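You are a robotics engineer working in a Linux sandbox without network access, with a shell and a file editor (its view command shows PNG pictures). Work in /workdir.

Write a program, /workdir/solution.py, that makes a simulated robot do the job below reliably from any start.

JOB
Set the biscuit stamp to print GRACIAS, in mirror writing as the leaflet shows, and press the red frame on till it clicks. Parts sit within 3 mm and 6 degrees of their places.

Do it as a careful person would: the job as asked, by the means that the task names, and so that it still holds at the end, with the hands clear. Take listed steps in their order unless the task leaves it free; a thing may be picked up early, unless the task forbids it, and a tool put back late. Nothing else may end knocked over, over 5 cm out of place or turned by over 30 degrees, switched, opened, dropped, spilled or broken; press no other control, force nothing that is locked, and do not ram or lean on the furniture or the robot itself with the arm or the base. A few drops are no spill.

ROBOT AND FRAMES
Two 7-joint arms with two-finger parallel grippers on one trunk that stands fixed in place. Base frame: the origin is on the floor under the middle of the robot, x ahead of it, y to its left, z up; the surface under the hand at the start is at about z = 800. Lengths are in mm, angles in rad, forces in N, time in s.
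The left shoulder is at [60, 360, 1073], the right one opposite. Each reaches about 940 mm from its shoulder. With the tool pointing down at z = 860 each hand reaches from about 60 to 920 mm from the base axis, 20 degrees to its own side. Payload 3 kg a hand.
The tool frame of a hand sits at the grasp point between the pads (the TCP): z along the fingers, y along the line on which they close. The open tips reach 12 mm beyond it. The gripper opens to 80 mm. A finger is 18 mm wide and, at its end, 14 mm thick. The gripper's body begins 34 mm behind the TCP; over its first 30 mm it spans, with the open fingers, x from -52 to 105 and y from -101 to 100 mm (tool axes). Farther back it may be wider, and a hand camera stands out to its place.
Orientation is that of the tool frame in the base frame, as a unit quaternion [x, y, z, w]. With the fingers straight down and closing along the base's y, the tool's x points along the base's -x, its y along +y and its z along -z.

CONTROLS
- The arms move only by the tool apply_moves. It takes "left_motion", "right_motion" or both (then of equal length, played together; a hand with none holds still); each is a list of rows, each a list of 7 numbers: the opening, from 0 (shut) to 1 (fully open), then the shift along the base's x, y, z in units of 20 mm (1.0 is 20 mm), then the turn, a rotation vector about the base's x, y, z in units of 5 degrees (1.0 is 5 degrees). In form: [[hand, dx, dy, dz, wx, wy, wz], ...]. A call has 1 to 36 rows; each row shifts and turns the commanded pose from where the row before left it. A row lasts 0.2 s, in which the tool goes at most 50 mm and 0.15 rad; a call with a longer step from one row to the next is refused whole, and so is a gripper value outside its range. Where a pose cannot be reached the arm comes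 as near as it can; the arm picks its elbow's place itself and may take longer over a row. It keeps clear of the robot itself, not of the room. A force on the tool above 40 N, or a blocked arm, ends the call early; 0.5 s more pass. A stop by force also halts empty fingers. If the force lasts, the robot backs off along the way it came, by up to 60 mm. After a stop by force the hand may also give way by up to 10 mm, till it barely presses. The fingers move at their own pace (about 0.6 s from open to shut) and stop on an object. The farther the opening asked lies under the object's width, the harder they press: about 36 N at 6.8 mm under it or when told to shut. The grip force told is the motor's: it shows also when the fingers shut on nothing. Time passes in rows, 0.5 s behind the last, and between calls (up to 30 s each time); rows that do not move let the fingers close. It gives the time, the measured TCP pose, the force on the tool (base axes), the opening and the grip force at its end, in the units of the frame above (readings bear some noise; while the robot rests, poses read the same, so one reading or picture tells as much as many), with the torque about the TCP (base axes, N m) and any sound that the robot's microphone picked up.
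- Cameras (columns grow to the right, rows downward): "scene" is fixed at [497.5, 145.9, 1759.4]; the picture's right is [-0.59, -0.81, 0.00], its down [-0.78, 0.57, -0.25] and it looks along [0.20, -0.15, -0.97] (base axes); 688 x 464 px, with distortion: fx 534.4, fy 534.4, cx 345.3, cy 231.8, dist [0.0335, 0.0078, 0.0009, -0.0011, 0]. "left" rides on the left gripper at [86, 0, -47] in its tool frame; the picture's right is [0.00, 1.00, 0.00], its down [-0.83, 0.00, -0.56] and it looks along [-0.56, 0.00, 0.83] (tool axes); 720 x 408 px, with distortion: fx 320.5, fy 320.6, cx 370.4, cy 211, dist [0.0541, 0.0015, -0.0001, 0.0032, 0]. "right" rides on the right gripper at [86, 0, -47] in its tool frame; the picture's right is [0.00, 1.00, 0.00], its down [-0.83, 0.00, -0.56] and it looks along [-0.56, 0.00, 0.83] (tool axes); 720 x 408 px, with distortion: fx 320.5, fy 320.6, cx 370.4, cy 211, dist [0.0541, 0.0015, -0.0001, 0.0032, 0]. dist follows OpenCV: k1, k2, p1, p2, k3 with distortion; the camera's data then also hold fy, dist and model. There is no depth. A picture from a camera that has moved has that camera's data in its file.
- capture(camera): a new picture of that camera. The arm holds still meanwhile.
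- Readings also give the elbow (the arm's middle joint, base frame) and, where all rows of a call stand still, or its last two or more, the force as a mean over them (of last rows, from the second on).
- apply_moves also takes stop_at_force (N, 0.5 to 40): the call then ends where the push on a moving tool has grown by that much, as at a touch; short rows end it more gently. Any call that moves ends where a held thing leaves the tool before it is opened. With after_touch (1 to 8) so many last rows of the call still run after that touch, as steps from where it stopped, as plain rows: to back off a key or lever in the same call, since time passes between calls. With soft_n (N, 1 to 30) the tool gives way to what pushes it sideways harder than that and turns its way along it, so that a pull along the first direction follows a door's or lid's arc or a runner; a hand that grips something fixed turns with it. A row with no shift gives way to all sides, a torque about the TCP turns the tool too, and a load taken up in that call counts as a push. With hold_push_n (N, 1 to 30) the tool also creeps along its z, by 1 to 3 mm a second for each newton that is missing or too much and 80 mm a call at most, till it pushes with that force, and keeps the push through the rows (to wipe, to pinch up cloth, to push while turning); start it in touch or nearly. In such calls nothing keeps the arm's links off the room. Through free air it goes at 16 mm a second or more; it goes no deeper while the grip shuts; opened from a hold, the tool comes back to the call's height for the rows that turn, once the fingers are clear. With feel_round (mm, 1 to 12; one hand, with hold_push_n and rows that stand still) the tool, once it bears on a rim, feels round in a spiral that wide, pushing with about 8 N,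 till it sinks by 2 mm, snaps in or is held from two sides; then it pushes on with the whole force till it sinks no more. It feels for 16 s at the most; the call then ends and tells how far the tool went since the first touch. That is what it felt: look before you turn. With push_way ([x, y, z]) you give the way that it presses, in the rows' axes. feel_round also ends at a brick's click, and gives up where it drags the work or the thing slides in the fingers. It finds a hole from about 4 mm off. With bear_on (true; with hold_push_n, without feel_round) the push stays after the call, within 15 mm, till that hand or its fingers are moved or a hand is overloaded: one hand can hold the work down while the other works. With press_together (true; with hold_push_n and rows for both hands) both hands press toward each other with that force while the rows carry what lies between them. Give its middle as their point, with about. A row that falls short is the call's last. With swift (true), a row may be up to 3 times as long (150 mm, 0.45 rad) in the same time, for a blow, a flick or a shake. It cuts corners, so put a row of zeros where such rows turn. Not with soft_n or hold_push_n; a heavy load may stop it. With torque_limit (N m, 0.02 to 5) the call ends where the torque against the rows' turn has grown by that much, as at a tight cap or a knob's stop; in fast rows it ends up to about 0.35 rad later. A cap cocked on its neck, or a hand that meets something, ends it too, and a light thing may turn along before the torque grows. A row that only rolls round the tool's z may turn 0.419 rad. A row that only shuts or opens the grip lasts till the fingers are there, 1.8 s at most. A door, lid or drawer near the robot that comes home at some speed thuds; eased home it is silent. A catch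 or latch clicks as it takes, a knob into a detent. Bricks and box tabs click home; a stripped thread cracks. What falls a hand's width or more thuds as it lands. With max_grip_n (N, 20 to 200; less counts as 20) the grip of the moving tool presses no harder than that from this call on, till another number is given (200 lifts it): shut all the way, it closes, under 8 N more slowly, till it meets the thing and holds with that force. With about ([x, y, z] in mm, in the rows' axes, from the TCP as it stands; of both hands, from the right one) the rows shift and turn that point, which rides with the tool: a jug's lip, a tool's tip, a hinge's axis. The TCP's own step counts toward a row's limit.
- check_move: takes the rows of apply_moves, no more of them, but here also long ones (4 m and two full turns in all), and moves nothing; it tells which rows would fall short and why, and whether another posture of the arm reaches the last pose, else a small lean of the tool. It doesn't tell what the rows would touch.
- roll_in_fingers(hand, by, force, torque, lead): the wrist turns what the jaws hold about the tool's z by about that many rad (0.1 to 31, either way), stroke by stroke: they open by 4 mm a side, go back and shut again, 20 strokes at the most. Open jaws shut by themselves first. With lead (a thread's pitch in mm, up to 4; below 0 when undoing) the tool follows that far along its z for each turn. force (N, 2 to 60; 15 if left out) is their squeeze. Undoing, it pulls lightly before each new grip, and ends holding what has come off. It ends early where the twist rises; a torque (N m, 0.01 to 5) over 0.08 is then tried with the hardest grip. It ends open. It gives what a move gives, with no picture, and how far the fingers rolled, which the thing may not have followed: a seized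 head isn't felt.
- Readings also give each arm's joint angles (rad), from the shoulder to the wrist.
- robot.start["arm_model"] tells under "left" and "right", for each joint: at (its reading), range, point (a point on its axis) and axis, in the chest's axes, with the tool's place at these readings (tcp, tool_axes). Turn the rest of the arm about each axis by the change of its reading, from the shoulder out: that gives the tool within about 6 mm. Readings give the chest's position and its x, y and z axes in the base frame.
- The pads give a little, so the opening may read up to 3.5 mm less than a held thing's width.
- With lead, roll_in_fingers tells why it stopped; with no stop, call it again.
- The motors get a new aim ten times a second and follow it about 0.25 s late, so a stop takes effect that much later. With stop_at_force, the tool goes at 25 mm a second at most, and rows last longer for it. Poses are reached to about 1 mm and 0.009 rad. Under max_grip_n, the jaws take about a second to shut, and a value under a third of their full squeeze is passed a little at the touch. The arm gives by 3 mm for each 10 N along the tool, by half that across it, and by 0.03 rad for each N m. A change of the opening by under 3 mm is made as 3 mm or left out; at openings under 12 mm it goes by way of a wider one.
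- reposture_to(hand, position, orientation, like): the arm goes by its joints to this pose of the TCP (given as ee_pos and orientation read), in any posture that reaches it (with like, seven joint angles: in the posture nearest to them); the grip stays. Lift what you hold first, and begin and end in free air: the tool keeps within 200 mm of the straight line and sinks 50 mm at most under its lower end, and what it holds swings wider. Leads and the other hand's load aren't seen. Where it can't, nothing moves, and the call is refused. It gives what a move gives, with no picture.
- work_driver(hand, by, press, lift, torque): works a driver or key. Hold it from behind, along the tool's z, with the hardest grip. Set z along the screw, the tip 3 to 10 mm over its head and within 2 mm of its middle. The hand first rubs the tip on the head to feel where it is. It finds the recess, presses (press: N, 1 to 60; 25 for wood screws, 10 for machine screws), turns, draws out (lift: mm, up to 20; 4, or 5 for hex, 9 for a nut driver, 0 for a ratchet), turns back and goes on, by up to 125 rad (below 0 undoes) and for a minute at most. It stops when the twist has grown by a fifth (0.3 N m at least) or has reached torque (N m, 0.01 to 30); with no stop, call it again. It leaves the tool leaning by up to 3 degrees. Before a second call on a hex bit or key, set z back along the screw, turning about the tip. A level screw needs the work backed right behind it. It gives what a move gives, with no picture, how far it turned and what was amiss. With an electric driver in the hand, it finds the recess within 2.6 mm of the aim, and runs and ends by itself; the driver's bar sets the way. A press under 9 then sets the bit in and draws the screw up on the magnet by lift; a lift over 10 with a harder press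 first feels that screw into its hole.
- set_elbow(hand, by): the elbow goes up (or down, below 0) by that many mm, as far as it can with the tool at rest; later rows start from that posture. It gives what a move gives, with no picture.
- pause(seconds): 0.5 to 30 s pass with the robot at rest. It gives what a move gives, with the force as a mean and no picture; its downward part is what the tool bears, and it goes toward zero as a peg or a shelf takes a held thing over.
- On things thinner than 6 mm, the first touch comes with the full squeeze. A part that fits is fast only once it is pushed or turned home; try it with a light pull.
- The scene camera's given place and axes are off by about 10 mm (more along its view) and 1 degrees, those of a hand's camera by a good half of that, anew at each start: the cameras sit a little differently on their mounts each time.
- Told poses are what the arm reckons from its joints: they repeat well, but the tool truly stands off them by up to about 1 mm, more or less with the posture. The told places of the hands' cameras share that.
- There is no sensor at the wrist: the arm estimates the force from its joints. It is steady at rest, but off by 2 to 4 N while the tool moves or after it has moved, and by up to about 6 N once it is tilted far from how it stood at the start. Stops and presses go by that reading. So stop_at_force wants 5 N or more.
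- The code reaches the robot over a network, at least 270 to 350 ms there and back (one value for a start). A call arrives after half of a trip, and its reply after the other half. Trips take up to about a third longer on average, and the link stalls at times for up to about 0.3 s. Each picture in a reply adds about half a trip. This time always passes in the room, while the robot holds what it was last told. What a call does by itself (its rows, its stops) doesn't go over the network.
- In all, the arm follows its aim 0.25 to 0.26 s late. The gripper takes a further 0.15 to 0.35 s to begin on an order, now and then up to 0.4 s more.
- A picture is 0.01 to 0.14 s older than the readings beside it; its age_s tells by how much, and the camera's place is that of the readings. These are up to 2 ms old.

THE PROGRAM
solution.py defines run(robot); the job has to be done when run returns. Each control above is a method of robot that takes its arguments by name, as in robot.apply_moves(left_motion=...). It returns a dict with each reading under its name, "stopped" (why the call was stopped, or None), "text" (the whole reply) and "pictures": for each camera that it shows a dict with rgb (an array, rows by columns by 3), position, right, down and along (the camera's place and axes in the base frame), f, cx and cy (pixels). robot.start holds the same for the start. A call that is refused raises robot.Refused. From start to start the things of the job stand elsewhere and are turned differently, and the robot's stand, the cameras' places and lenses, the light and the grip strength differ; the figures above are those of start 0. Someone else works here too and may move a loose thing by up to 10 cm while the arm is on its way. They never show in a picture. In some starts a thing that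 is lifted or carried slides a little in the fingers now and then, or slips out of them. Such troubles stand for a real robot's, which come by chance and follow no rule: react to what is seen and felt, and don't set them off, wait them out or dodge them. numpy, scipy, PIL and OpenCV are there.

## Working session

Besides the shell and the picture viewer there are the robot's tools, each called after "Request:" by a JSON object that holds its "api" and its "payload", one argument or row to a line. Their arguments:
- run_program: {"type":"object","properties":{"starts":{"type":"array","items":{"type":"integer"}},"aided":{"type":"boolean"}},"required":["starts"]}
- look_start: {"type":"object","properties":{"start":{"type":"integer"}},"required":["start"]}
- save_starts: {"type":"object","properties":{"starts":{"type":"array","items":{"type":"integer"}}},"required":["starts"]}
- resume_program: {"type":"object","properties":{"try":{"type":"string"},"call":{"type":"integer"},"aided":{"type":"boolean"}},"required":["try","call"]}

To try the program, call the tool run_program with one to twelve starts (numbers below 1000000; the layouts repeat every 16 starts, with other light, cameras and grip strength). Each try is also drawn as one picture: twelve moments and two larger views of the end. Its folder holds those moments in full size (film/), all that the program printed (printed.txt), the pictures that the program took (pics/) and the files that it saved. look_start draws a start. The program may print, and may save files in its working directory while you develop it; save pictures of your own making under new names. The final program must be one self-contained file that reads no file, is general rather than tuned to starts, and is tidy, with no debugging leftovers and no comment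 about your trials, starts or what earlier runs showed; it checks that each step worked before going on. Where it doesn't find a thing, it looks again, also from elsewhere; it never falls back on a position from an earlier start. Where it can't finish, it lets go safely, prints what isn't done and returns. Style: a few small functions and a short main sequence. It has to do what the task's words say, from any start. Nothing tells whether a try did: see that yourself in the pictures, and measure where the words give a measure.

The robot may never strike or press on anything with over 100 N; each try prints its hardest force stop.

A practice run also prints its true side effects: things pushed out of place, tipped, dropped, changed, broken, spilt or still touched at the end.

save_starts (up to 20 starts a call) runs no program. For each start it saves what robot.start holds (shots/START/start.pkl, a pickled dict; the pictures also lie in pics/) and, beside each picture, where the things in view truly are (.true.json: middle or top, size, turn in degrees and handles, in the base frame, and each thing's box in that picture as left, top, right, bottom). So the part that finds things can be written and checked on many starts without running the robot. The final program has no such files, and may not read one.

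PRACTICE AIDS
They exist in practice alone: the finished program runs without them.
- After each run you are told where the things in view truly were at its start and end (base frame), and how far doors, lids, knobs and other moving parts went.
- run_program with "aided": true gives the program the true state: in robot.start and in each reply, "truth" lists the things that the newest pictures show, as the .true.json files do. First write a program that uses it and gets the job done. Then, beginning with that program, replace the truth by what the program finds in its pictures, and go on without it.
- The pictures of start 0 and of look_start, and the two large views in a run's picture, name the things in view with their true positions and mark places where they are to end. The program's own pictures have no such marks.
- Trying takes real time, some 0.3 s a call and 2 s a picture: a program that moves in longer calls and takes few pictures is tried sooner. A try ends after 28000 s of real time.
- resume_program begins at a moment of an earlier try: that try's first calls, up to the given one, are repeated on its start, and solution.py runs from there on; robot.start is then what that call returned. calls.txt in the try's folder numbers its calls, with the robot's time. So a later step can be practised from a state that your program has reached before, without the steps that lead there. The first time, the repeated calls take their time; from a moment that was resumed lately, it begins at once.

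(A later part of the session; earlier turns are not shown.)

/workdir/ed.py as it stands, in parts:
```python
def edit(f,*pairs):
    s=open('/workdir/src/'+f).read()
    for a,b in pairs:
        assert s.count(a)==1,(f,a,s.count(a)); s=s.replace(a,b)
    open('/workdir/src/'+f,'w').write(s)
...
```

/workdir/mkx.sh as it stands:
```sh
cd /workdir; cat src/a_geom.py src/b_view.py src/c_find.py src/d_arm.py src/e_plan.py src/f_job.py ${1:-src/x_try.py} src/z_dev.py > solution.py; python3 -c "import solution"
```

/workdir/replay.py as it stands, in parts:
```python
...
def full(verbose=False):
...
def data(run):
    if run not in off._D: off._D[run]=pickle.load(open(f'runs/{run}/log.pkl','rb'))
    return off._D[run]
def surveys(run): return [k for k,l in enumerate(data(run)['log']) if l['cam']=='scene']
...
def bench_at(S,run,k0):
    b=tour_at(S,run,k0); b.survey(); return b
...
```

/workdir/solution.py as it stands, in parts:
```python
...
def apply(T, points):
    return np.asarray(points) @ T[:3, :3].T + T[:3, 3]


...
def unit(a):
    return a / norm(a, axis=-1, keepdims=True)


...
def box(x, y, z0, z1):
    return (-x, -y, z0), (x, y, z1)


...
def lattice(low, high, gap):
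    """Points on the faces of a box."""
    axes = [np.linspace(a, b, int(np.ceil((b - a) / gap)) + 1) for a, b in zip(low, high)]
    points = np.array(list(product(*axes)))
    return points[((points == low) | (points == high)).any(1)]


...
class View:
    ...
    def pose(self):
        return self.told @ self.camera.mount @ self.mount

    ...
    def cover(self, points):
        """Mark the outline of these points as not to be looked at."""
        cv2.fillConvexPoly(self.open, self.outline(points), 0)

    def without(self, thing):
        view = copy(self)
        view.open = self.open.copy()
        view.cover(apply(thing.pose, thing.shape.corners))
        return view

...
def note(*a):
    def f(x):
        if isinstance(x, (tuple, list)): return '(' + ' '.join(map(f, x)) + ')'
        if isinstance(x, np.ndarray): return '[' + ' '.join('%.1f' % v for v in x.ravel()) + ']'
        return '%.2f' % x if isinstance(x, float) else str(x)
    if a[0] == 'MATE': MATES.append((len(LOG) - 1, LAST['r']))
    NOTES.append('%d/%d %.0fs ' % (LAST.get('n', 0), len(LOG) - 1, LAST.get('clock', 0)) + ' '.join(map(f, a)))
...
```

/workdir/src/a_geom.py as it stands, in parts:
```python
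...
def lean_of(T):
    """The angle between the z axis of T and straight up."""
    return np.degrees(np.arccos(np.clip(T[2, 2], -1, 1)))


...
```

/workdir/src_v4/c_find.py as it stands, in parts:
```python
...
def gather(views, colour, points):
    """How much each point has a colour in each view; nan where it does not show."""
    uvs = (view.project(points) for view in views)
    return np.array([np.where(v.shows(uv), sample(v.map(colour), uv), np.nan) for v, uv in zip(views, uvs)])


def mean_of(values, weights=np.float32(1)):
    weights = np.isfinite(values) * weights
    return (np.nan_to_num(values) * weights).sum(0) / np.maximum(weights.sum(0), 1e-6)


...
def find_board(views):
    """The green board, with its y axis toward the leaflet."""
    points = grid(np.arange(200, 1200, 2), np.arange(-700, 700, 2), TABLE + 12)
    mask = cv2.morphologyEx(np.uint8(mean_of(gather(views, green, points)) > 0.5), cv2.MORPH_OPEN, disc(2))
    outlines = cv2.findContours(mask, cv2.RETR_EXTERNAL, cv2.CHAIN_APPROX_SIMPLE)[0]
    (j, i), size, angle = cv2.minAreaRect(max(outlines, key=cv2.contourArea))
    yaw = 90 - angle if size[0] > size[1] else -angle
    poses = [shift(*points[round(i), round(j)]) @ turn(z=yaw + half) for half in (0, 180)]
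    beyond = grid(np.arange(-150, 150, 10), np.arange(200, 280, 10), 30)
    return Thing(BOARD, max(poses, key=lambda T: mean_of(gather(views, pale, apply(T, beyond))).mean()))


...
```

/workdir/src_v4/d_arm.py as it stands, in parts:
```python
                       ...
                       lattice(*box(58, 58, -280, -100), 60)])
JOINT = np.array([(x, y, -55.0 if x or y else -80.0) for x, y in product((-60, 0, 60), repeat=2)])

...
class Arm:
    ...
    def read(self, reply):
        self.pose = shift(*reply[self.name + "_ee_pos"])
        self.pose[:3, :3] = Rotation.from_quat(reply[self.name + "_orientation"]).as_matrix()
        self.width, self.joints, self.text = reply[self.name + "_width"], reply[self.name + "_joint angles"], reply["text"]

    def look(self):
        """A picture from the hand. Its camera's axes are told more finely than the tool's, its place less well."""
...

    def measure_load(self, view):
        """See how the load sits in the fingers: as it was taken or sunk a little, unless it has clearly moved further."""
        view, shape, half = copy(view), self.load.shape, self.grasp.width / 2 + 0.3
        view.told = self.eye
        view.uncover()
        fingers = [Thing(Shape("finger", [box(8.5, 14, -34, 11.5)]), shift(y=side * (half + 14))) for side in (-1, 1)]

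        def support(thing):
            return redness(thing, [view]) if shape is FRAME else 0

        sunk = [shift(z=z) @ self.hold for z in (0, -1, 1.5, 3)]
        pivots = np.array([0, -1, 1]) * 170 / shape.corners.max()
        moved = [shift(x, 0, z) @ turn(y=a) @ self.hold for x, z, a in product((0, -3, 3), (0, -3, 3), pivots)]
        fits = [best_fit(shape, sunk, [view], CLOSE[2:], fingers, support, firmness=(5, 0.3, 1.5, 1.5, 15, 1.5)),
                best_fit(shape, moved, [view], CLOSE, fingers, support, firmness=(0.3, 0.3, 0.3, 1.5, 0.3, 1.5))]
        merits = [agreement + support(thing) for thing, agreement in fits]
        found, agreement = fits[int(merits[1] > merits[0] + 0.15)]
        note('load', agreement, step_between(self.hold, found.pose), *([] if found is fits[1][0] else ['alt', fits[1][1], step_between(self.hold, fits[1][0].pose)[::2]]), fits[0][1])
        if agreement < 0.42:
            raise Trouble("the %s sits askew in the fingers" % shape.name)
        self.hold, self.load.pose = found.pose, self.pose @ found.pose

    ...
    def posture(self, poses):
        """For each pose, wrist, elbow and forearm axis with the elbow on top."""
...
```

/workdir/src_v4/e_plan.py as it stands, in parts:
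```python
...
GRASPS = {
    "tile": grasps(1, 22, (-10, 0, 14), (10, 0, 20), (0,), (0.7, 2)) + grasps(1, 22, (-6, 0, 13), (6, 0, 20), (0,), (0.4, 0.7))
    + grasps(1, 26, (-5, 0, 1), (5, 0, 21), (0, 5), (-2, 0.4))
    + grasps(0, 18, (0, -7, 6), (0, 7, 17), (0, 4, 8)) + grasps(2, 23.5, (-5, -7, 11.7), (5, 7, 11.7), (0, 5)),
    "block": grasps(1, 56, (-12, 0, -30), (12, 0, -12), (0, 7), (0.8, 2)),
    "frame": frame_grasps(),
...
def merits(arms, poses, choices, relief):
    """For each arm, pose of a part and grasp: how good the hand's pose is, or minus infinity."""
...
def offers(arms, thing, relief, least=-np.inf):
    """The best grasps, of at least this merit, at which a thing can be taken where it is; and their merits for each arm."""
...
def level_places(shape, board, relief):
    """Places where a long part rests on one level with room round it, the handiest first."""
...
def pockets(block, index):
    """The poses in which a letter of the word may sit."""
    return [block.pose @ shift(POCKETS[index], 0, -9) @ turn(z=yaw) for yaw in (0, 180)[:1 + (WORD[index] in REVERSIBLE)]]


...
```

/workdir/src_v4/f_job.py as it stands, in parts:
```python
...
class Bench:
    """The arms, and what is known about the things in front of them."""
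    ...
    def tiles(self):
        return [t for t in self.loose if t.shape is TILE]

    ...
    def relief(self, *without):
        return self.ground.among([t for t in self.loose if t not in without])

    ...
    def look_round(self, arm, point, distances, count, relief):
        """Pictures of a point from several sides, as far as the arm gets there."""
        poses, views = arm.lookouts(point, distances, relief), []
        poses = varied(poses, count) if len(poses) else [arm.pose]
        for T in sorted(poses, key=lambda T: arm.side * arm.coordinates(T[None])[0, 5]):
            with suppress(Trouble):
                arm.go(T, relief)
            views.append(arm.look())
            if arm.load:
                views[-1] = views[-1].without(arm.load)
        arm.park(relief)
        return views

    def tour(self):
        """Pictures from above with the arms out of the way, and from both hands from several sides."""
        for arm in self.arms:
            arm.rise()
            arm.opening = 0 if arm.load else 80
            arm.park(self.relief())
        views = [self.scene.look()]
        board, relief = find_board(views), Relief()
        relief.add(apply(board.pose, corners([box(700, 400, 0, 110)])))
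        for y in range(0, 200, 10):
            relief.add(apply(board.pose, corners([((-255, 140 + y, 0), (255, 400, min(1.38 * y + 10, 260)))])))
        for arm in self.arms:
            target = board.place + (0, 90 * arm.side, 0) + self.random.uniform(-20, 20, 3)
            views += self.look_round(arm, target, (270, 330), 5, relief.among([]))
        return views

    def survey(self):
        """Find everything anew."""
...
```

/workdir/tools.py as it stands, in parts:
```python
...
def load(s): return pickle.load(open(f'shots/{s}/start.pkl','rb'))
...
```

View /workdir/v/a.png

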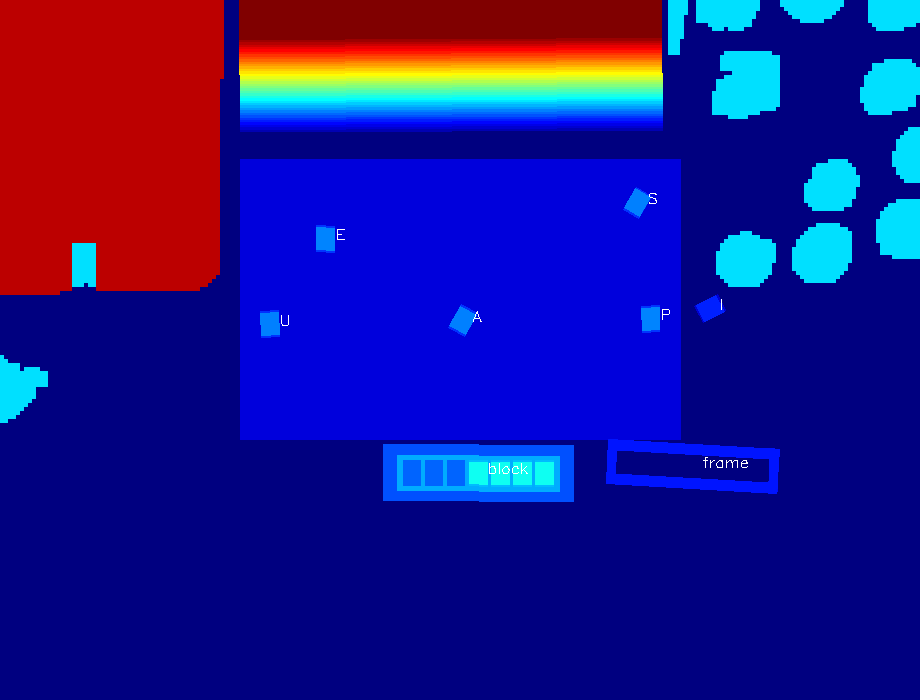

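```bash
cd /workdir; export OMP_NUM_THREADS=1 OPENBLAS_NUM_THREADS=1; grep -n "reach" runs/028_start29/notes.txt | head; cat > t49.py <<'E'
from replay import *
import sys
S=full(True); run=sys.argv[1]; i=int(sys.argv[2])
b=bench_at(S,run,surveys(run)[i])
t=[t for t in b.tiles() if t.letter=='I'][0]
r=b.relief(t)
ch=S.GRASPS['tile']
for idx in range(4,7):
    m=S.merits(b.arms,S.pockets(b.block,idx),ch,r)
    print(idx,[(a,p,ch[j].width,round(ch[j].cost,1),round(180-S.lean_of(S.pockets(b.block,idx)[p]@ch[j].pose)),round(m[a,p,j],2)) for a,p,j in np.argwhere(np.isfinite(m))])
print(len(S.level_places(S.BLOCK,b.board,b.relief(b.block))))
try: c,m=S.offers(b.arms,b.block,b.relief(b.block)); print(len(c),m.max(1))
except S.NoWay as e: print(e)
E
python3 t49.py 028_start29 1; grep -n "reach" runs/023_start13/notes.txt runs/025_start13/notes.txt | head
```

```text
7:37/14 122s reach [-1.3 -1.6 -2.0 -2.7 -3.9 -4.0 -2.8]
92:217/54 521s reach [-1.4 -1.7 -2.0 -2.8 -inf -4.1 -2.9]
97:241/65 601s reach [-1.4 -1.7 -2.0 -2.8 -inf -4.0 -2.8]
102:268/76 689s reach [-1.3 -1.6 -2.0 -2.7 -inf -4.0 -2.8]
107:293/87 765s reach [-1.4 -1.7 -2.0 -2.8 -inf -4.1 -2.9]
113:317/98 838s reach [-1.4 -1.7 -2.0 -2.8 -inf -4.1 -2.9]
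118:342/109 911s reach [-1.4 -1.7 -2.0 -2.8 -inf -4.1 -2.9]
124:367/120 983s reach [-1.4 -1.7 -2.1 -2.8 -inf -4.1 -2.9]
129:392/131 1061s reach [-1.3 -1.6 -2.0 -2.8 -inf -4.0 -2.8]
134:415/142 1132s reach [-1.4 -1.7 -2.0 -2.8 -inf -4.0 -2.9]
survey block 0.75 [18.1 -173.8 26.8 -0.1 1.0 179.7]
survey frame 0.82 [232.5 -167.4 -12.6 0.2 0.5 176.5]
SURVEY ISPUEA (0 1 2 3)
4 []
5 [(np.int64(0), np.int64(0), 18, 0.8, 30, np.float64(-3.83)), (np.int64(0), np.int64(0), 18, 0.8, 30, np.float64(-3.83)), (np.int64(1), np.int64(0), 22, 0.0, 40, np.float64(-4.07)), (np.int64(1), np.int64(0), 22, 0.0, 40, np.float64(-4.07)), (np.int64(1), np.int64(0), 18, 0.8, 30, np.float64(-3.87)), (np.int64(1), np.int64(0), 18, 0.8, 20, np.float64(-2.33)), (np.int64(1), np.int64(0), 18, 0.8, 20, np.float64(-2.33)), (np.int64(1), np.int64(0), 18, 0.8, 30, np.float64(-3.87))]
6 [(np.int64(0), np.int64(0), 18, 0.8, 30, np.float64(-3.71)), (np.int64(0), np.int64(0), 18, 0.8, 30, np.float64(-3.71)), (np.int64(0), np.int64(1), 18, 0.8, 30, np.float64(-3.71)), (np.int64(0), np.int64(1), 18, 0.8, 30, np.float64(-3.71)), (np.int64(1), np.int64(0), 22, 0.0, 40, np.float64(-3.78)), (np.int64(1), np.int64(0), 22, 0.0, 30, np.float64(-2.88)), (np.int64(1), np.int64(0), 22, 0.0, 30, np.float64(-2.88)), (np.int64(1), np.int64(0), 22, 0.0, 40, np.float64(-3.78)), (np.int64(1), np.int64(0), 18, 0.8, 30, np.float64(-3.98)), (np.int64(1), np.int64(0), 18, 0.8, 20, np.float64(-2.45)), (np.int64(1), np.int64(0), 18, 0.8, 10, np.float64(-2.39)), (np.int64(1), np.int64(0), 18, 0.8, 10, np.float64(-2.39)), (np.int64(1), np.int64(0), 18, 0.8, 20, np.float64(-2.45)), (np.int64(1), np.int64(0), 18, 0.8, 30, np.float64(-3.98)), (np.int64(1), np.int64(1), 22, 0.0, 30, np.float64(-2.88)), (np.int64(1), np.int64(1), 22, 0.0, 40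, np.float64(-3.78)), (np.int64(1), np.int64(1), 22, 0.0, 40, np.float64(-3.78)), (np.int64(1), np.int64(1), 22, 0.0, 30, np.float64(-2.88)), (np.int64(1), np.int64(1), 18, 0.8, 30, np.float64(-3.98)), (np.int64(1), np.int64(1), 18, 0.8, 20, np.float64(-2.45)), (np.int64(1), np.int64(1), 18, 0.8, 10, np.float64(-2.39)), (np.int64(1), np.int64(1), 18, 0.8, 10, np.float64(-2.39)), (np.int64(1), np.int64(1), 18, 0.8, 20, np.float64(-2.45)), (np.int64(1), np.int64(1), 18, 0.8, 30, np.float64(-3.98))]
155
no hand can get at the blockgrep: runs/025_start13/notes.txt: No such file or directory
```

```bash
cd /workdir; cat > t50.py <<'E'
import glob,json,numpy as np,collections
L=collections.defaultdict(list)
for d in sorted(glob.glob('shots/*'),key=lambda f:int(f.split('/')[1])):
    n=int(d.split('/')[1]); T={}
    for f in glob.glob(d+'/pics/*.true.json'):
        j=json.load(open(f)); j=j if isinstance(j,list) else j.get('things',j)
        for t in j: T[t['name']]=t
    def p(k): 
        t=T.get(k); return '%s(%4.0f %4.0f)'%(k.split()[-1][0 if 'tile' not in k else 0],*t['centre'][:2]) if t else ' '*12
    L[n%16].append('%d %s%s%s'%(n,p('stamp block'),p('stamp frame'),p('letter g tile')))
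for k in sorted(L): print(k,' | '.join(L[k]))
E
python3 t50.py
```

```text
0 0 b( 766  -18)f( 533  171)t( 681 -268) | 112 b( 766  -18)f( 533  171)t( 681 -268) | 128 b( 766  -18)f( 533  171)t( 681 -268) | 144 b( 766  -18)f( 533  171)t( 681 -268)
1 1 b( 530   70)f( 768  139)t( 596  144) | 113 b( 530   70)f( 768  139)t( 596  144) | 129 b( 530   70)f( 768  139)t( 596  144) | 145 b( 530   70)f( 768  139)t( 596  144)
2 2 b( 770 -120)f( 538  -39)t( 659 -208) | 114 b( 770 -120)f( 538  -40)t( 659 -208) | 130 b( 770 -120)f( 538  -40)t( 659 -208) | 146 b( 770 -120)f( 538  -39)t( 659 -208)
3 3 b( 720  -70)f( 499 -145)t( 597 -128) | 115 b( 720  -70)f( 499 -145)t( 597 -128) | 131 b( 720  -70)f( 499 -145)t( 597 -128) | 147 b( 720  -70)f( 499 -145)t( 597 -128)
4 4 b( 720  -20)f( 563  -30)t( 728 -238) | 100 b( 720  -20)f( 563  -30)t( 728 -238) | 116 b( 720  -20)f( 563  -30)t( 728 -238) | 132 b( 720  -20)f( 563  -30)t( 728 -238) | 148 b( 720  -20)f( 563  -30)t( 728 -238)
5 5 b( 720 -120)f( 478 -179)t( 577 -236) | 101 b( 720 -120)f( 478 -179)t( 577 -236) | 117 b( 720 -120)f( 478 -179)t( 577 -236) | 133 b( 720 -120)f( 478 -179)t( 577 -236) | 149 b( 720 -120)f( 478 -179)t( 577 -236)
6 6 b( 530   70)f( 758  197)t( 495  254) | 102 b( 530   70)f( 758  197)t( 495  254) | 118 b( 530   70)f( 758  197)t( 495  254) | 134 b( 530   70)f( 758  197)t( 495  254) | 150 b( 530   70)f( 758  197)t( 495  254)
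7 7 b( 630   70)f( 866  -12)t( 729  344) | 103 b( 630   70)f( 866  -12)t( 729  344) | 119 b( 630   70)f( 866  -12)t( 729  344) | 135 b( 630   70)f( 866  -12)t( 729  344) | 151 b( 630   70)f( 866  -12)t( 729  344)
8 8 b( 720 -120)f( 487  -10)t( 622 -238) | 104 b( 720 -120)f( 487  -10)t( 622 -238) | 120 b( 720 -120)f( 487  -10)t( 622 -238) | 136 b( 720 -120)f( 487  -10)t( 622 -238) | 152 b( 720 -120)f( 487  -11)t( 622 -238)
9 9 b( 770  -70)f( 557   -7)t( 630 -338) | 105 b( 770  -70)f( 557   -7)t( 630 -338) | 121 b( 770  -70)f( 557   -7)t( 630 -338) | 137 b( 770  -70)f( 557   -7)t( 630 -338) | 153 b( 770  -70)f( 557   -7)t( 630 -338)
10 10 b( 501 -108)f( 518 -251)t( 743 -305) | 106 b( 501 -108)f( 519 -251)t( 743 -305) | 122 b( 501 -108)f( 519 -251)t( 743 -305) | 138 b( 501 -108)f( 518 -251)t( 743 -305) | 154 b( 501 -108)f( 518 -251)t( 743 -305)
11 11 b( 728  105)f( 650   70)t( 597  322) | 107 b( 728  105)f( 650   70)t( 597  322) | 123 b( 728  105)f( 650   70)t( 597  322) | 139 b( 728  105)f( 650   70)t( 597  322) | 155 b( 728  105)f( 650   70)t( 597  322)
12 12 b( 526   62)f( 761  142)t( 653  355) | 108 b( 526   62)f( 761  142)t( 653  355) | 124 b( 526   62)f( 761  142)t( 653  355) | 140 b( 526   62)f( 761  142)t( 653  355) | 156 b( 526   62)f( 761  142)t( 653  355)
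13 13 b( 813   38)f( 807  252)t( 603  177) | 109 b( 813   38)f( 807  252)t( 603  177) | 125 b( 813   38)f( 807  252)t( 603  177) | 141 b( 813   38)f( 807  252)t( 603  177) | 157 b( 813   38)f( 807  252)t( 603  177)
14 14 b( 624  -41)f( 605 -253)t( 899 -175) | 110 b( 624  -41)f( 605 -253)t( 899 -175) | 126 b( 624  -41)f( 605 -253)t( 899 -175) | 142 b( 624  -41)f( 605 -253)t( 899 -175) | 158 b( 624  -41)f( 605 -253)t( 899 -175)
15 15 b( 712  -27)f( 508 -132)t( 682 -167) | 111 b( 712  -27)f( 508 -132)t( 682 -167) | 127 b( 712  -26)f( 508 -132)t( 683 -167) | 143 b( 712  -27)f( 508 -132)t( 682 -167) | 159 b( 712  -26)f( 508 -132)t( 683 -167)
```

```bash
cd /workdir; export OMP_NUM_THREADS=1 OPENBLAS_NUM_THREADS=1; head -30 fake.py; sed -n 1,40p runs/028_start16/notes.txt | cut -c1-170; cat > t51.py <<'E'
from replay import *
import sys
run,k0=sys.argv[1],int(sys.argv[2]); n=int(sys.argv[3]) if len(sys.argv)>3 else 12
L=data(run)['log']; ims=[]
for k in range(k0,k0+n):
    im=cv2.resize(cv2.imdecode(L[k]['pic']['rgb'],1),(432,245)); cv2.putText(im,'%d %s'%(k,L[k]['cam']),(5,15),0,.5,(255,255,0)); ims.append(im)
while len(ims)%3: ims.append(ims[0]*0)
cv2.imwrite('v/a.png',np.concatenate([np.concatenate(ims[i:i+3],1) for i in range(0,len(ims),3)])[...,::-1])
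E
rm -f v/a.png; python3 t51.py 028_start16 0
```

```text
# kinematic stand-in for dry runs
import numpy as np, pickle
from scipy.spatial.transform import Rotation as Rot
class Fake:
    class Refused(Exception): pass
    def __init__(s,n):
        s.start=pickle.load(open(f'shots/{n}/start.pkl','rb')); s.r={k:v for k,v in s.start.items() if k not in('pictures','arm_model')}; s.t=0
    def apply_moves(s,**k):
        for h in('left','right'):
            if h+'_motion' in k:
                p=np.array(s.r[h+'_ee_pos'],float); R=Rot.from_quat(s.r[h+'_orientation'])
                for r in k[h+'_motion']:
                    assert np.linalg.norm(r[1:4])*20<=50 and np.radians(np.linalg.norm(r[4:])*5)<=.15,r
                    p+=np.array(r[1:4])*20; R=Rot.from_rotvec(np.radians(np.array(r[4:])*5))*R; s.t+=.2
                s.t+=.8; s.r=dict(s.r); s.r[h+'_ee_pos']=list(p); s.r[h+'_orientation']=list(R.as_quat()); s.r['clock']=round(s.t,1); s.r['text']=''
        return s.r
    def capture(s,camera):
        pic=dict(s.start['pictures'][camera])
        if camera!='scene':
            D=Rot.from_quat(s.r[camera+'_orientation'])*Rot.from_quat(s.start[camera+'_orientation']).inv()
            pic['position']=s.r[camera+'_ee_pos']+D.apply(np.subtract(pic['position'],s.start[camera+'_ee_pos']))
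            for k in('right','down','along'): pic[k]=D.apply(pic[k])
        return dict(pictures={camera:pic})
26/10 66s survey block 0.73 [0.1 60.1 38.6 0.2 0.0 0.0]
26/10 66s survey frame 0.63 [-189.9 -169.3 -5.5 -9.4 -18.5 124.5]
26/10 66s   spot [-325.0 -86.0 3.2] 0.62
26/10 66s CLOSER [-325.0 -86.0 3.3]
36/14 112s CLOSER [190.0 -20.0 14.8]
45/18 140s CLOSER [247.0 -28.0 2.8]
55/22 172s   spot [248.0 -28.0 2.9] 0.81 G [248.6 -28.1 -1.5] 0.85
55/22 172s CLOSER [276.0 -10.0 2.9]
65/26 202s   spot [277.0 -10.0 3.0] 0.80 A [276.8 -9.7 -1.4] 1.22
65/26 202s SURVEY AURSECIPGA ()
65/26 202s reach [-0.3 -0.3 -0.5 -0.6 -0.9 -0.5 -0.5]
65/26 202s PLAN tile G right (22 34 0.00 True) 0.00 0.08 True
67/27 207s track tile G 0.54 [-0.4 0.2 0.0 0.0 0.0 0.1] 0.02
69/27 212s at True [0.2 -0.5 0.1 0.3 -0.1 -0.1]
70/27 214s width 21.10 22
73/28 218s load 0.66 [0.2 0.4 0.6 -0.2 -0.0 0.2] alt 0.67 [0.6 0.4 0.1] 0.66
73/28 218s track block 0.68 [0.0 0.3 0.0 0.1 -0.0 -0.1] 0.09
77/28 225s MATE 0 [0.0 0.0] [-0.3 0.5 7.2 0.0 -0.0 0.0]
79/29 226s load 0.73 [0.1 -0.0 -0.0 0.1 -0.0 0.1] alt 0.72 [0.2 -0.2 -0.2] 0.73
79/29 226s track block 0.70 [-0.1 0.4 0.0 0.1 0.0 -0.0] 0.19
83/29 234s MATE 1 [-1.7 0.2] [-2.3 0.6 9.0 0.1 -0.2 -0.1]
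85/30 235s load 0.61 [-0.0 0.0 3.0 0.1 -0.0 -0.2] alt 0.69 [-0.4 3.2 -0.6] 0.61
85/30 235s track block 0.70 [0.3 0.5 0.0 0.1 -0.0 0.0] 0.32
89/30 243s MATE 2 [-0.3 -0.5] [-0.4 -0.0 -0.2 0.1 -0.4 0.1]
92/31 245s track block 0.76 [-0.2 -1.0 -0.0 -0.1 0.0 -0.0] 0.23
92/31 245s PLAN tile R left (22 34 0.00 True) 30.00 29.78 True
95/32 254s track tile R 0.00 [-2.0 -2.0 0.0 0.0 0.0 0.0] 0.00
95/32 254s TROUBLE the tile is not where it was
121/43 320s survey block 0.72 [-0.4 60.0 38.6 0.3 -0.1 -0.0]
121/43 320s survey frame 0.44 [-14.2 189.9 1.9 46.3 8.9 -2.1]
121/43 320s   spot [189.0 -20.0 15.0] 0.82 P [189.8 -20.1 10.9] 1.41
121/43 320s   spot [275.0 -10.0 3.0] 0.85 A [276.6 -9.8 -1.3] 2.81
121/43 320s CLOSER [-299.0 -48.0 2.7]
132/47 366s CLOSER [-190.0 -25.0 14.9]
141/51 395s CLOSER [-187.0 43.0 14.9]
151/55 427s CLOSER [-135.0 59.0 14.9]
160/59 457s CLOSER [-146.0 184.0 2.9]
169/63 487s   spot [-145.0 185.0 3.1] 0.62
169/63 487s   spot [-121.0 185.0 3.1] 0.62
169/63 487s CLOSER [-121.0 185.0 3.1]
```

View /workdir/v/a.png

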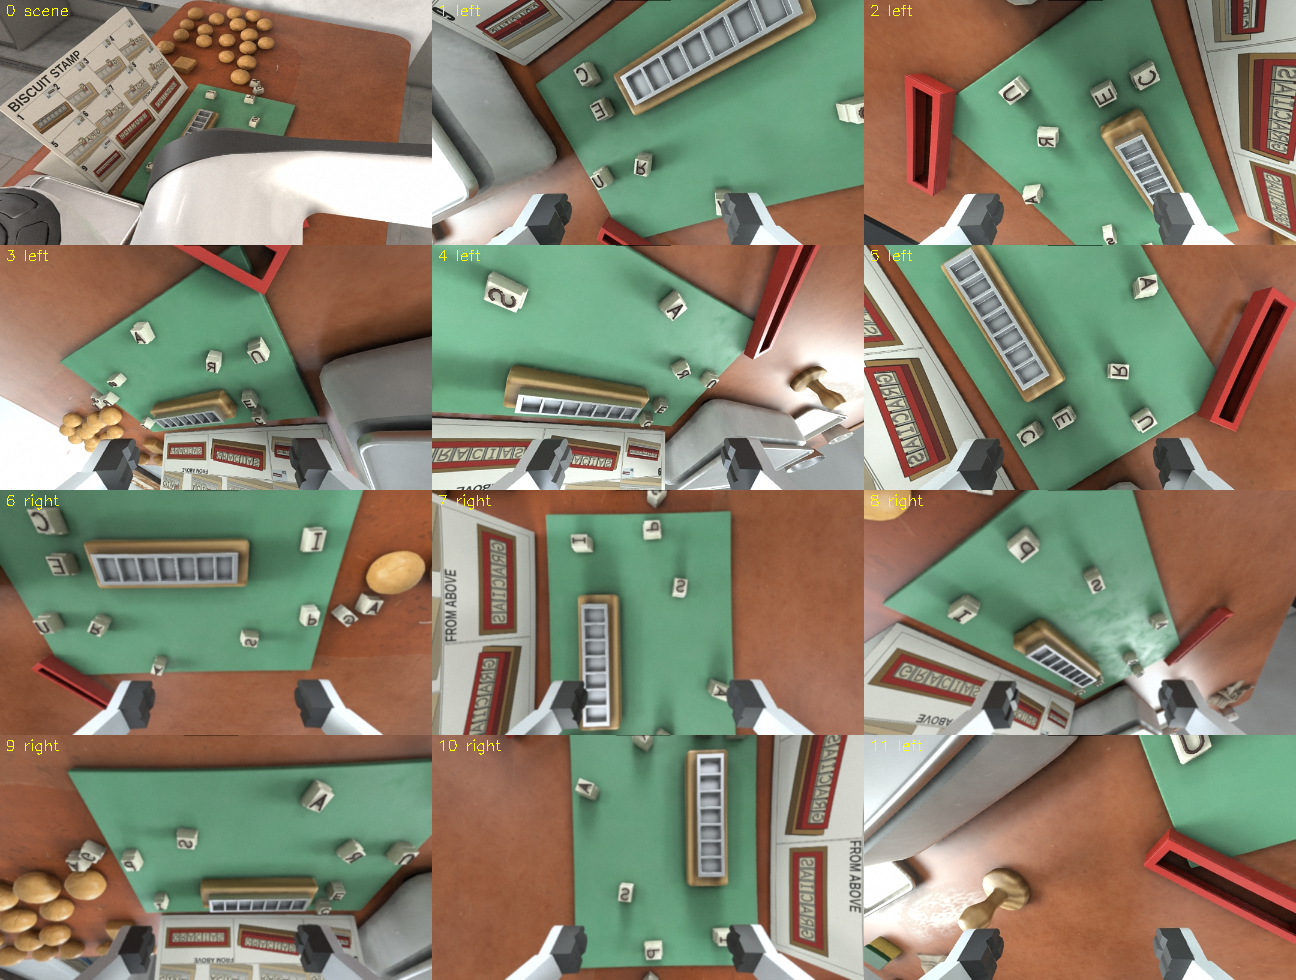

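```bash
cd /workdir; export OMP_NUM_THREADS=1 OPENBLAS_NUM_THREADS=1; rm -f v/a.png; python3 t51.py 028_start16 32;  sed -n 40,75p runs/028_start16/notes.txt | cut -c1-170
```

```text
169/63 487s CLOSER [-121.0 185.0 3.1]
179/67 545s   spot [-146.0 186.0 3.1] 0.66 None [-144.7 187.5 -1.9] 121.26
179/67 545s   spot [-120.0 186.0 3.1] 0.62
179/67 545s SURVEY IPSAAURE? (0)
179/67 545s reach [-0.3 -0.3 -0.5 -0.6 -0.9 -0.5 -0.5]
179/67 545s PLAN tile R left (22 34 0.00 True) 20.00 19.90 True
181/68 581s track tile R 0.78 [-0.6 0.7 -0.0 0.0 -0.0 0.6] 0.03
183/68 586s at True [-0.2 -0.0 0.7 0.0 0.1 -0.1]
184/68 587s width 21.10 22
187/69 594s load 0.72 [-0.2 0.4 -0.3 -0.4 -0.0 -0.3] alt 0.74 [-0.5 -0.1 -0.3] 0.72
187/69 594s track block 0.81 [-0.3 -0.5 0.0 -0.2 0.1 -0.1] 0.16
191/69 603s MATE 0 [0.0 0.0] [0.1 0.3 0.4 -0.3 0.0 0.1]
194/70 606s track block 0.81 [0.3 -0.1 -0.0 0.1 0.1 -0.0] 0.09
194/70 606s PLAN tile A right (22 34 0.00 True) 20.00 19.98 True
198/71 619s track tile A 0.67 [-0.4 -0.0 0.0 0.0 0.0 0.6] 0.02
200/71 623s at True [0.4 -0.2 -0.3 -0.0 0.2 -0.1]
201/71 625s width 21.10 22
203/71 631s   ! apply_moves stopped in row 20 (right hand): the held thing left the tool; the comm ()
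204/71 632s TROUBLE the tile slipped out of the fingers
232/82 703s survey block 0.71 [-0.4 59.9 38.6 -0.2 -0.0 -0.0]
232/82 703s survey frame 0.44 [-4.3 192.2 -2.1 56.6 8.7 -5.4]
232/82 703s   spot [275.0 -10.0 3.1] 0.83 A [276.6 -9.8 -1.1] 2.43
232/82 703s   spot [5.0 -9.0 15.0] 0.72 None [4.7 -9.7 8.7] 89.23
232/82 703s CLOSER [5.0 -9.0 15.0]
242/86 751s   spot [5.0 -9.0 15.0] 0.78 None [4.7 -9.8 9.1] 89.92
242/86 751s CLOSER [-126.0 107.0 15.0]
251/90 785s SURVEY PISA?C (0 1)
251/90 785s reach [-0.3 -0.3 -0.5 -0.7 -0.9 -0.5 -0.5]
251/90 785s PLAN tile A right (18 30 0.00 True) 0.00 0.00 False
253/91 793s track tile A 0.82 [1.0 -0.5 0.0 -0.0 -0.0 -0.3] 0.02
255/91 798s at True [0.5 -0.1 -0.1 0.0 0.0 -0.1]
256/91 799s width 17.40 18
259/91 807s down True [0.1 0.3 0.7 -0.2 0.0 -0.1]
262/92 810s track tile A 0.82 [0.3 0.4 0.0 -0.0 -0.0 0.1] 0.01
262/92 810s PLAN tile A right (22 34 0.00 True) 9.99 10.03 True
265/93 816s track tile A 0.70 [-1.8 0.1 0.0 0.0 0.0 -0.7] 0.02
```

View /workdir/v/a.png

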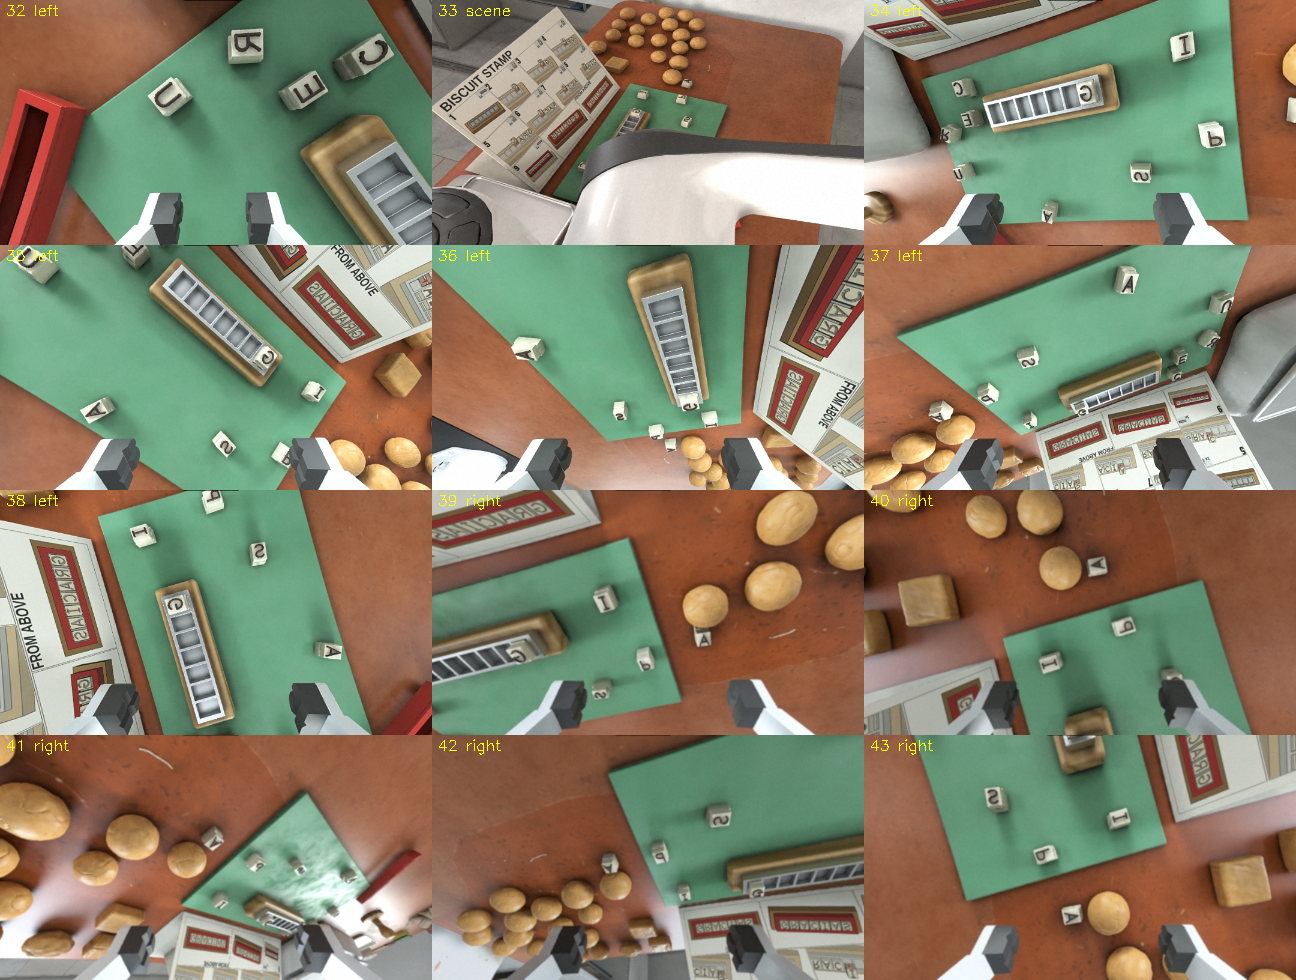

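```bash
cd /workdir; export OMP_NUM_THREADS=1 OPENBLAS_NUM_THREADS=1; python3 - <<'E'
from ed import *
edit('c_find.py',("np.uint8(mean_of(gather(views, green, points)) > 0.5)","np.uint8(mean_of(gather(views, green, points)) > 0.3)"))
edit('d_arm.py',
('''        self.width, self.joints, self.text = reply[self.name + "_width"], reply[self.name + "_joint angles"], reply["text"]
''','''        self.width, self.joints, self.elbow = (reply[self.name + key] for key in ("_width", "_joint angles", "_elbow"))
        self.text = reply["text"]
'''),
('''    def measure_load(self, view):''','''    def look_past_load(self):
        return self.look().without(self.load) if self.load else self.look()

    def mask(self, view):
        """Mark what this arm hides from another camera."""
        wrist = self.posture(self.pose[None])[0][0]
        stops = [self.shoulder - (0, 0, 300), self.shoulder, self.elbow, wrist, *apply(self.pose, [(0, 0, -207), (0, 0, -50)])]
        for point in np.linspace(stops[:-1], stops[1:], 8).reshape(-1, 3):
            if apply(inv(view.pose), point)[2] > 110:
                view.cover(point + BALL)

    def measure_load(self, view):'''),
('''JOINT = np.array(''','''BALL = 100 * unit(lattice(*box(1, 1, -1, 1), 0.5))
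JOINT = np.array('''))
edit('f_job.py',
('''            views.append(arm.look())
            if arm.load:
                views[-1] = views[-1].without(arm.load)
''','''            views.append(arm.look_past_load())
'''),
('''        views = [self.scene.look()]
        board, relief''','''        views = [self.scene.look()]
        for arm in self.arms:
            arm.mask(views[0])
            views.append(arm.look_past_load())
        board, relief'''))
E
cat src/x_survey.py | head -20; cat mkx.sh
cat > src/x_survey2.py <<'E'


def _run(robot):
    bench = Bench(robot)
    for _ in range(2):
        try: bench.survey()
        except Trouble as t: note('TROUBLE', t)
E
sh mkx.sh src/x_survey2.py; tail -8 solution.py
```

```text
import pickle
def rough_relief(board):
    relief = Relief()
    relief.add(apply(board.pose, corners([box(700, 400, 0, 110)])))
    for d in range(0, 200, 10):
        relief.add(apply(board.pose, corners([((-235, 140 + d, 0), (255, 400, min(d * 1.38 + 10, 260)))])))
    return relief.among([])


def varied(poses, count):
    """A few of the poses whose orientations differ most."""
    flat = poses[:, :3, :3].reshape(-1, 9)
    chosen = [poses[:, 2, 0].argmax()]
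    while len(chosen) < count:
        chosen.append(norm(flat[:, None] - flat[chosen], axis=2).min(1).argmax())
    return poses[chosen]


cd /workdir; cat src/a_geom.py src/b_view.py src/c_find.py src/d_arm.py src/e_plan.py src/f_job.py ${1:-src/x_try.py} src/z_dev.py > solution.py; python3 -c "import solution"
def run(robot):
    try:
        _run(Spy(robot))
    except Exception:
        note(traceback.format_exc()); print(traceback.format_exc()[-150:])
    finally:
        pickle.dump(dict(log=LOG, mates=MATES, start={k: v for k, v in LAST.get('start', robot.start).items()}), open('log.pkl', 'wb'))
        open('notes.txt', 'w').write('\n'.join(NOTES) + '\n')
```

```bash
cd /workdir; sed -i 's/^def _run/def run/' src/x_survey2.py; sh mkx.sh src/x_survey2.py
```

```text
(no output)
```

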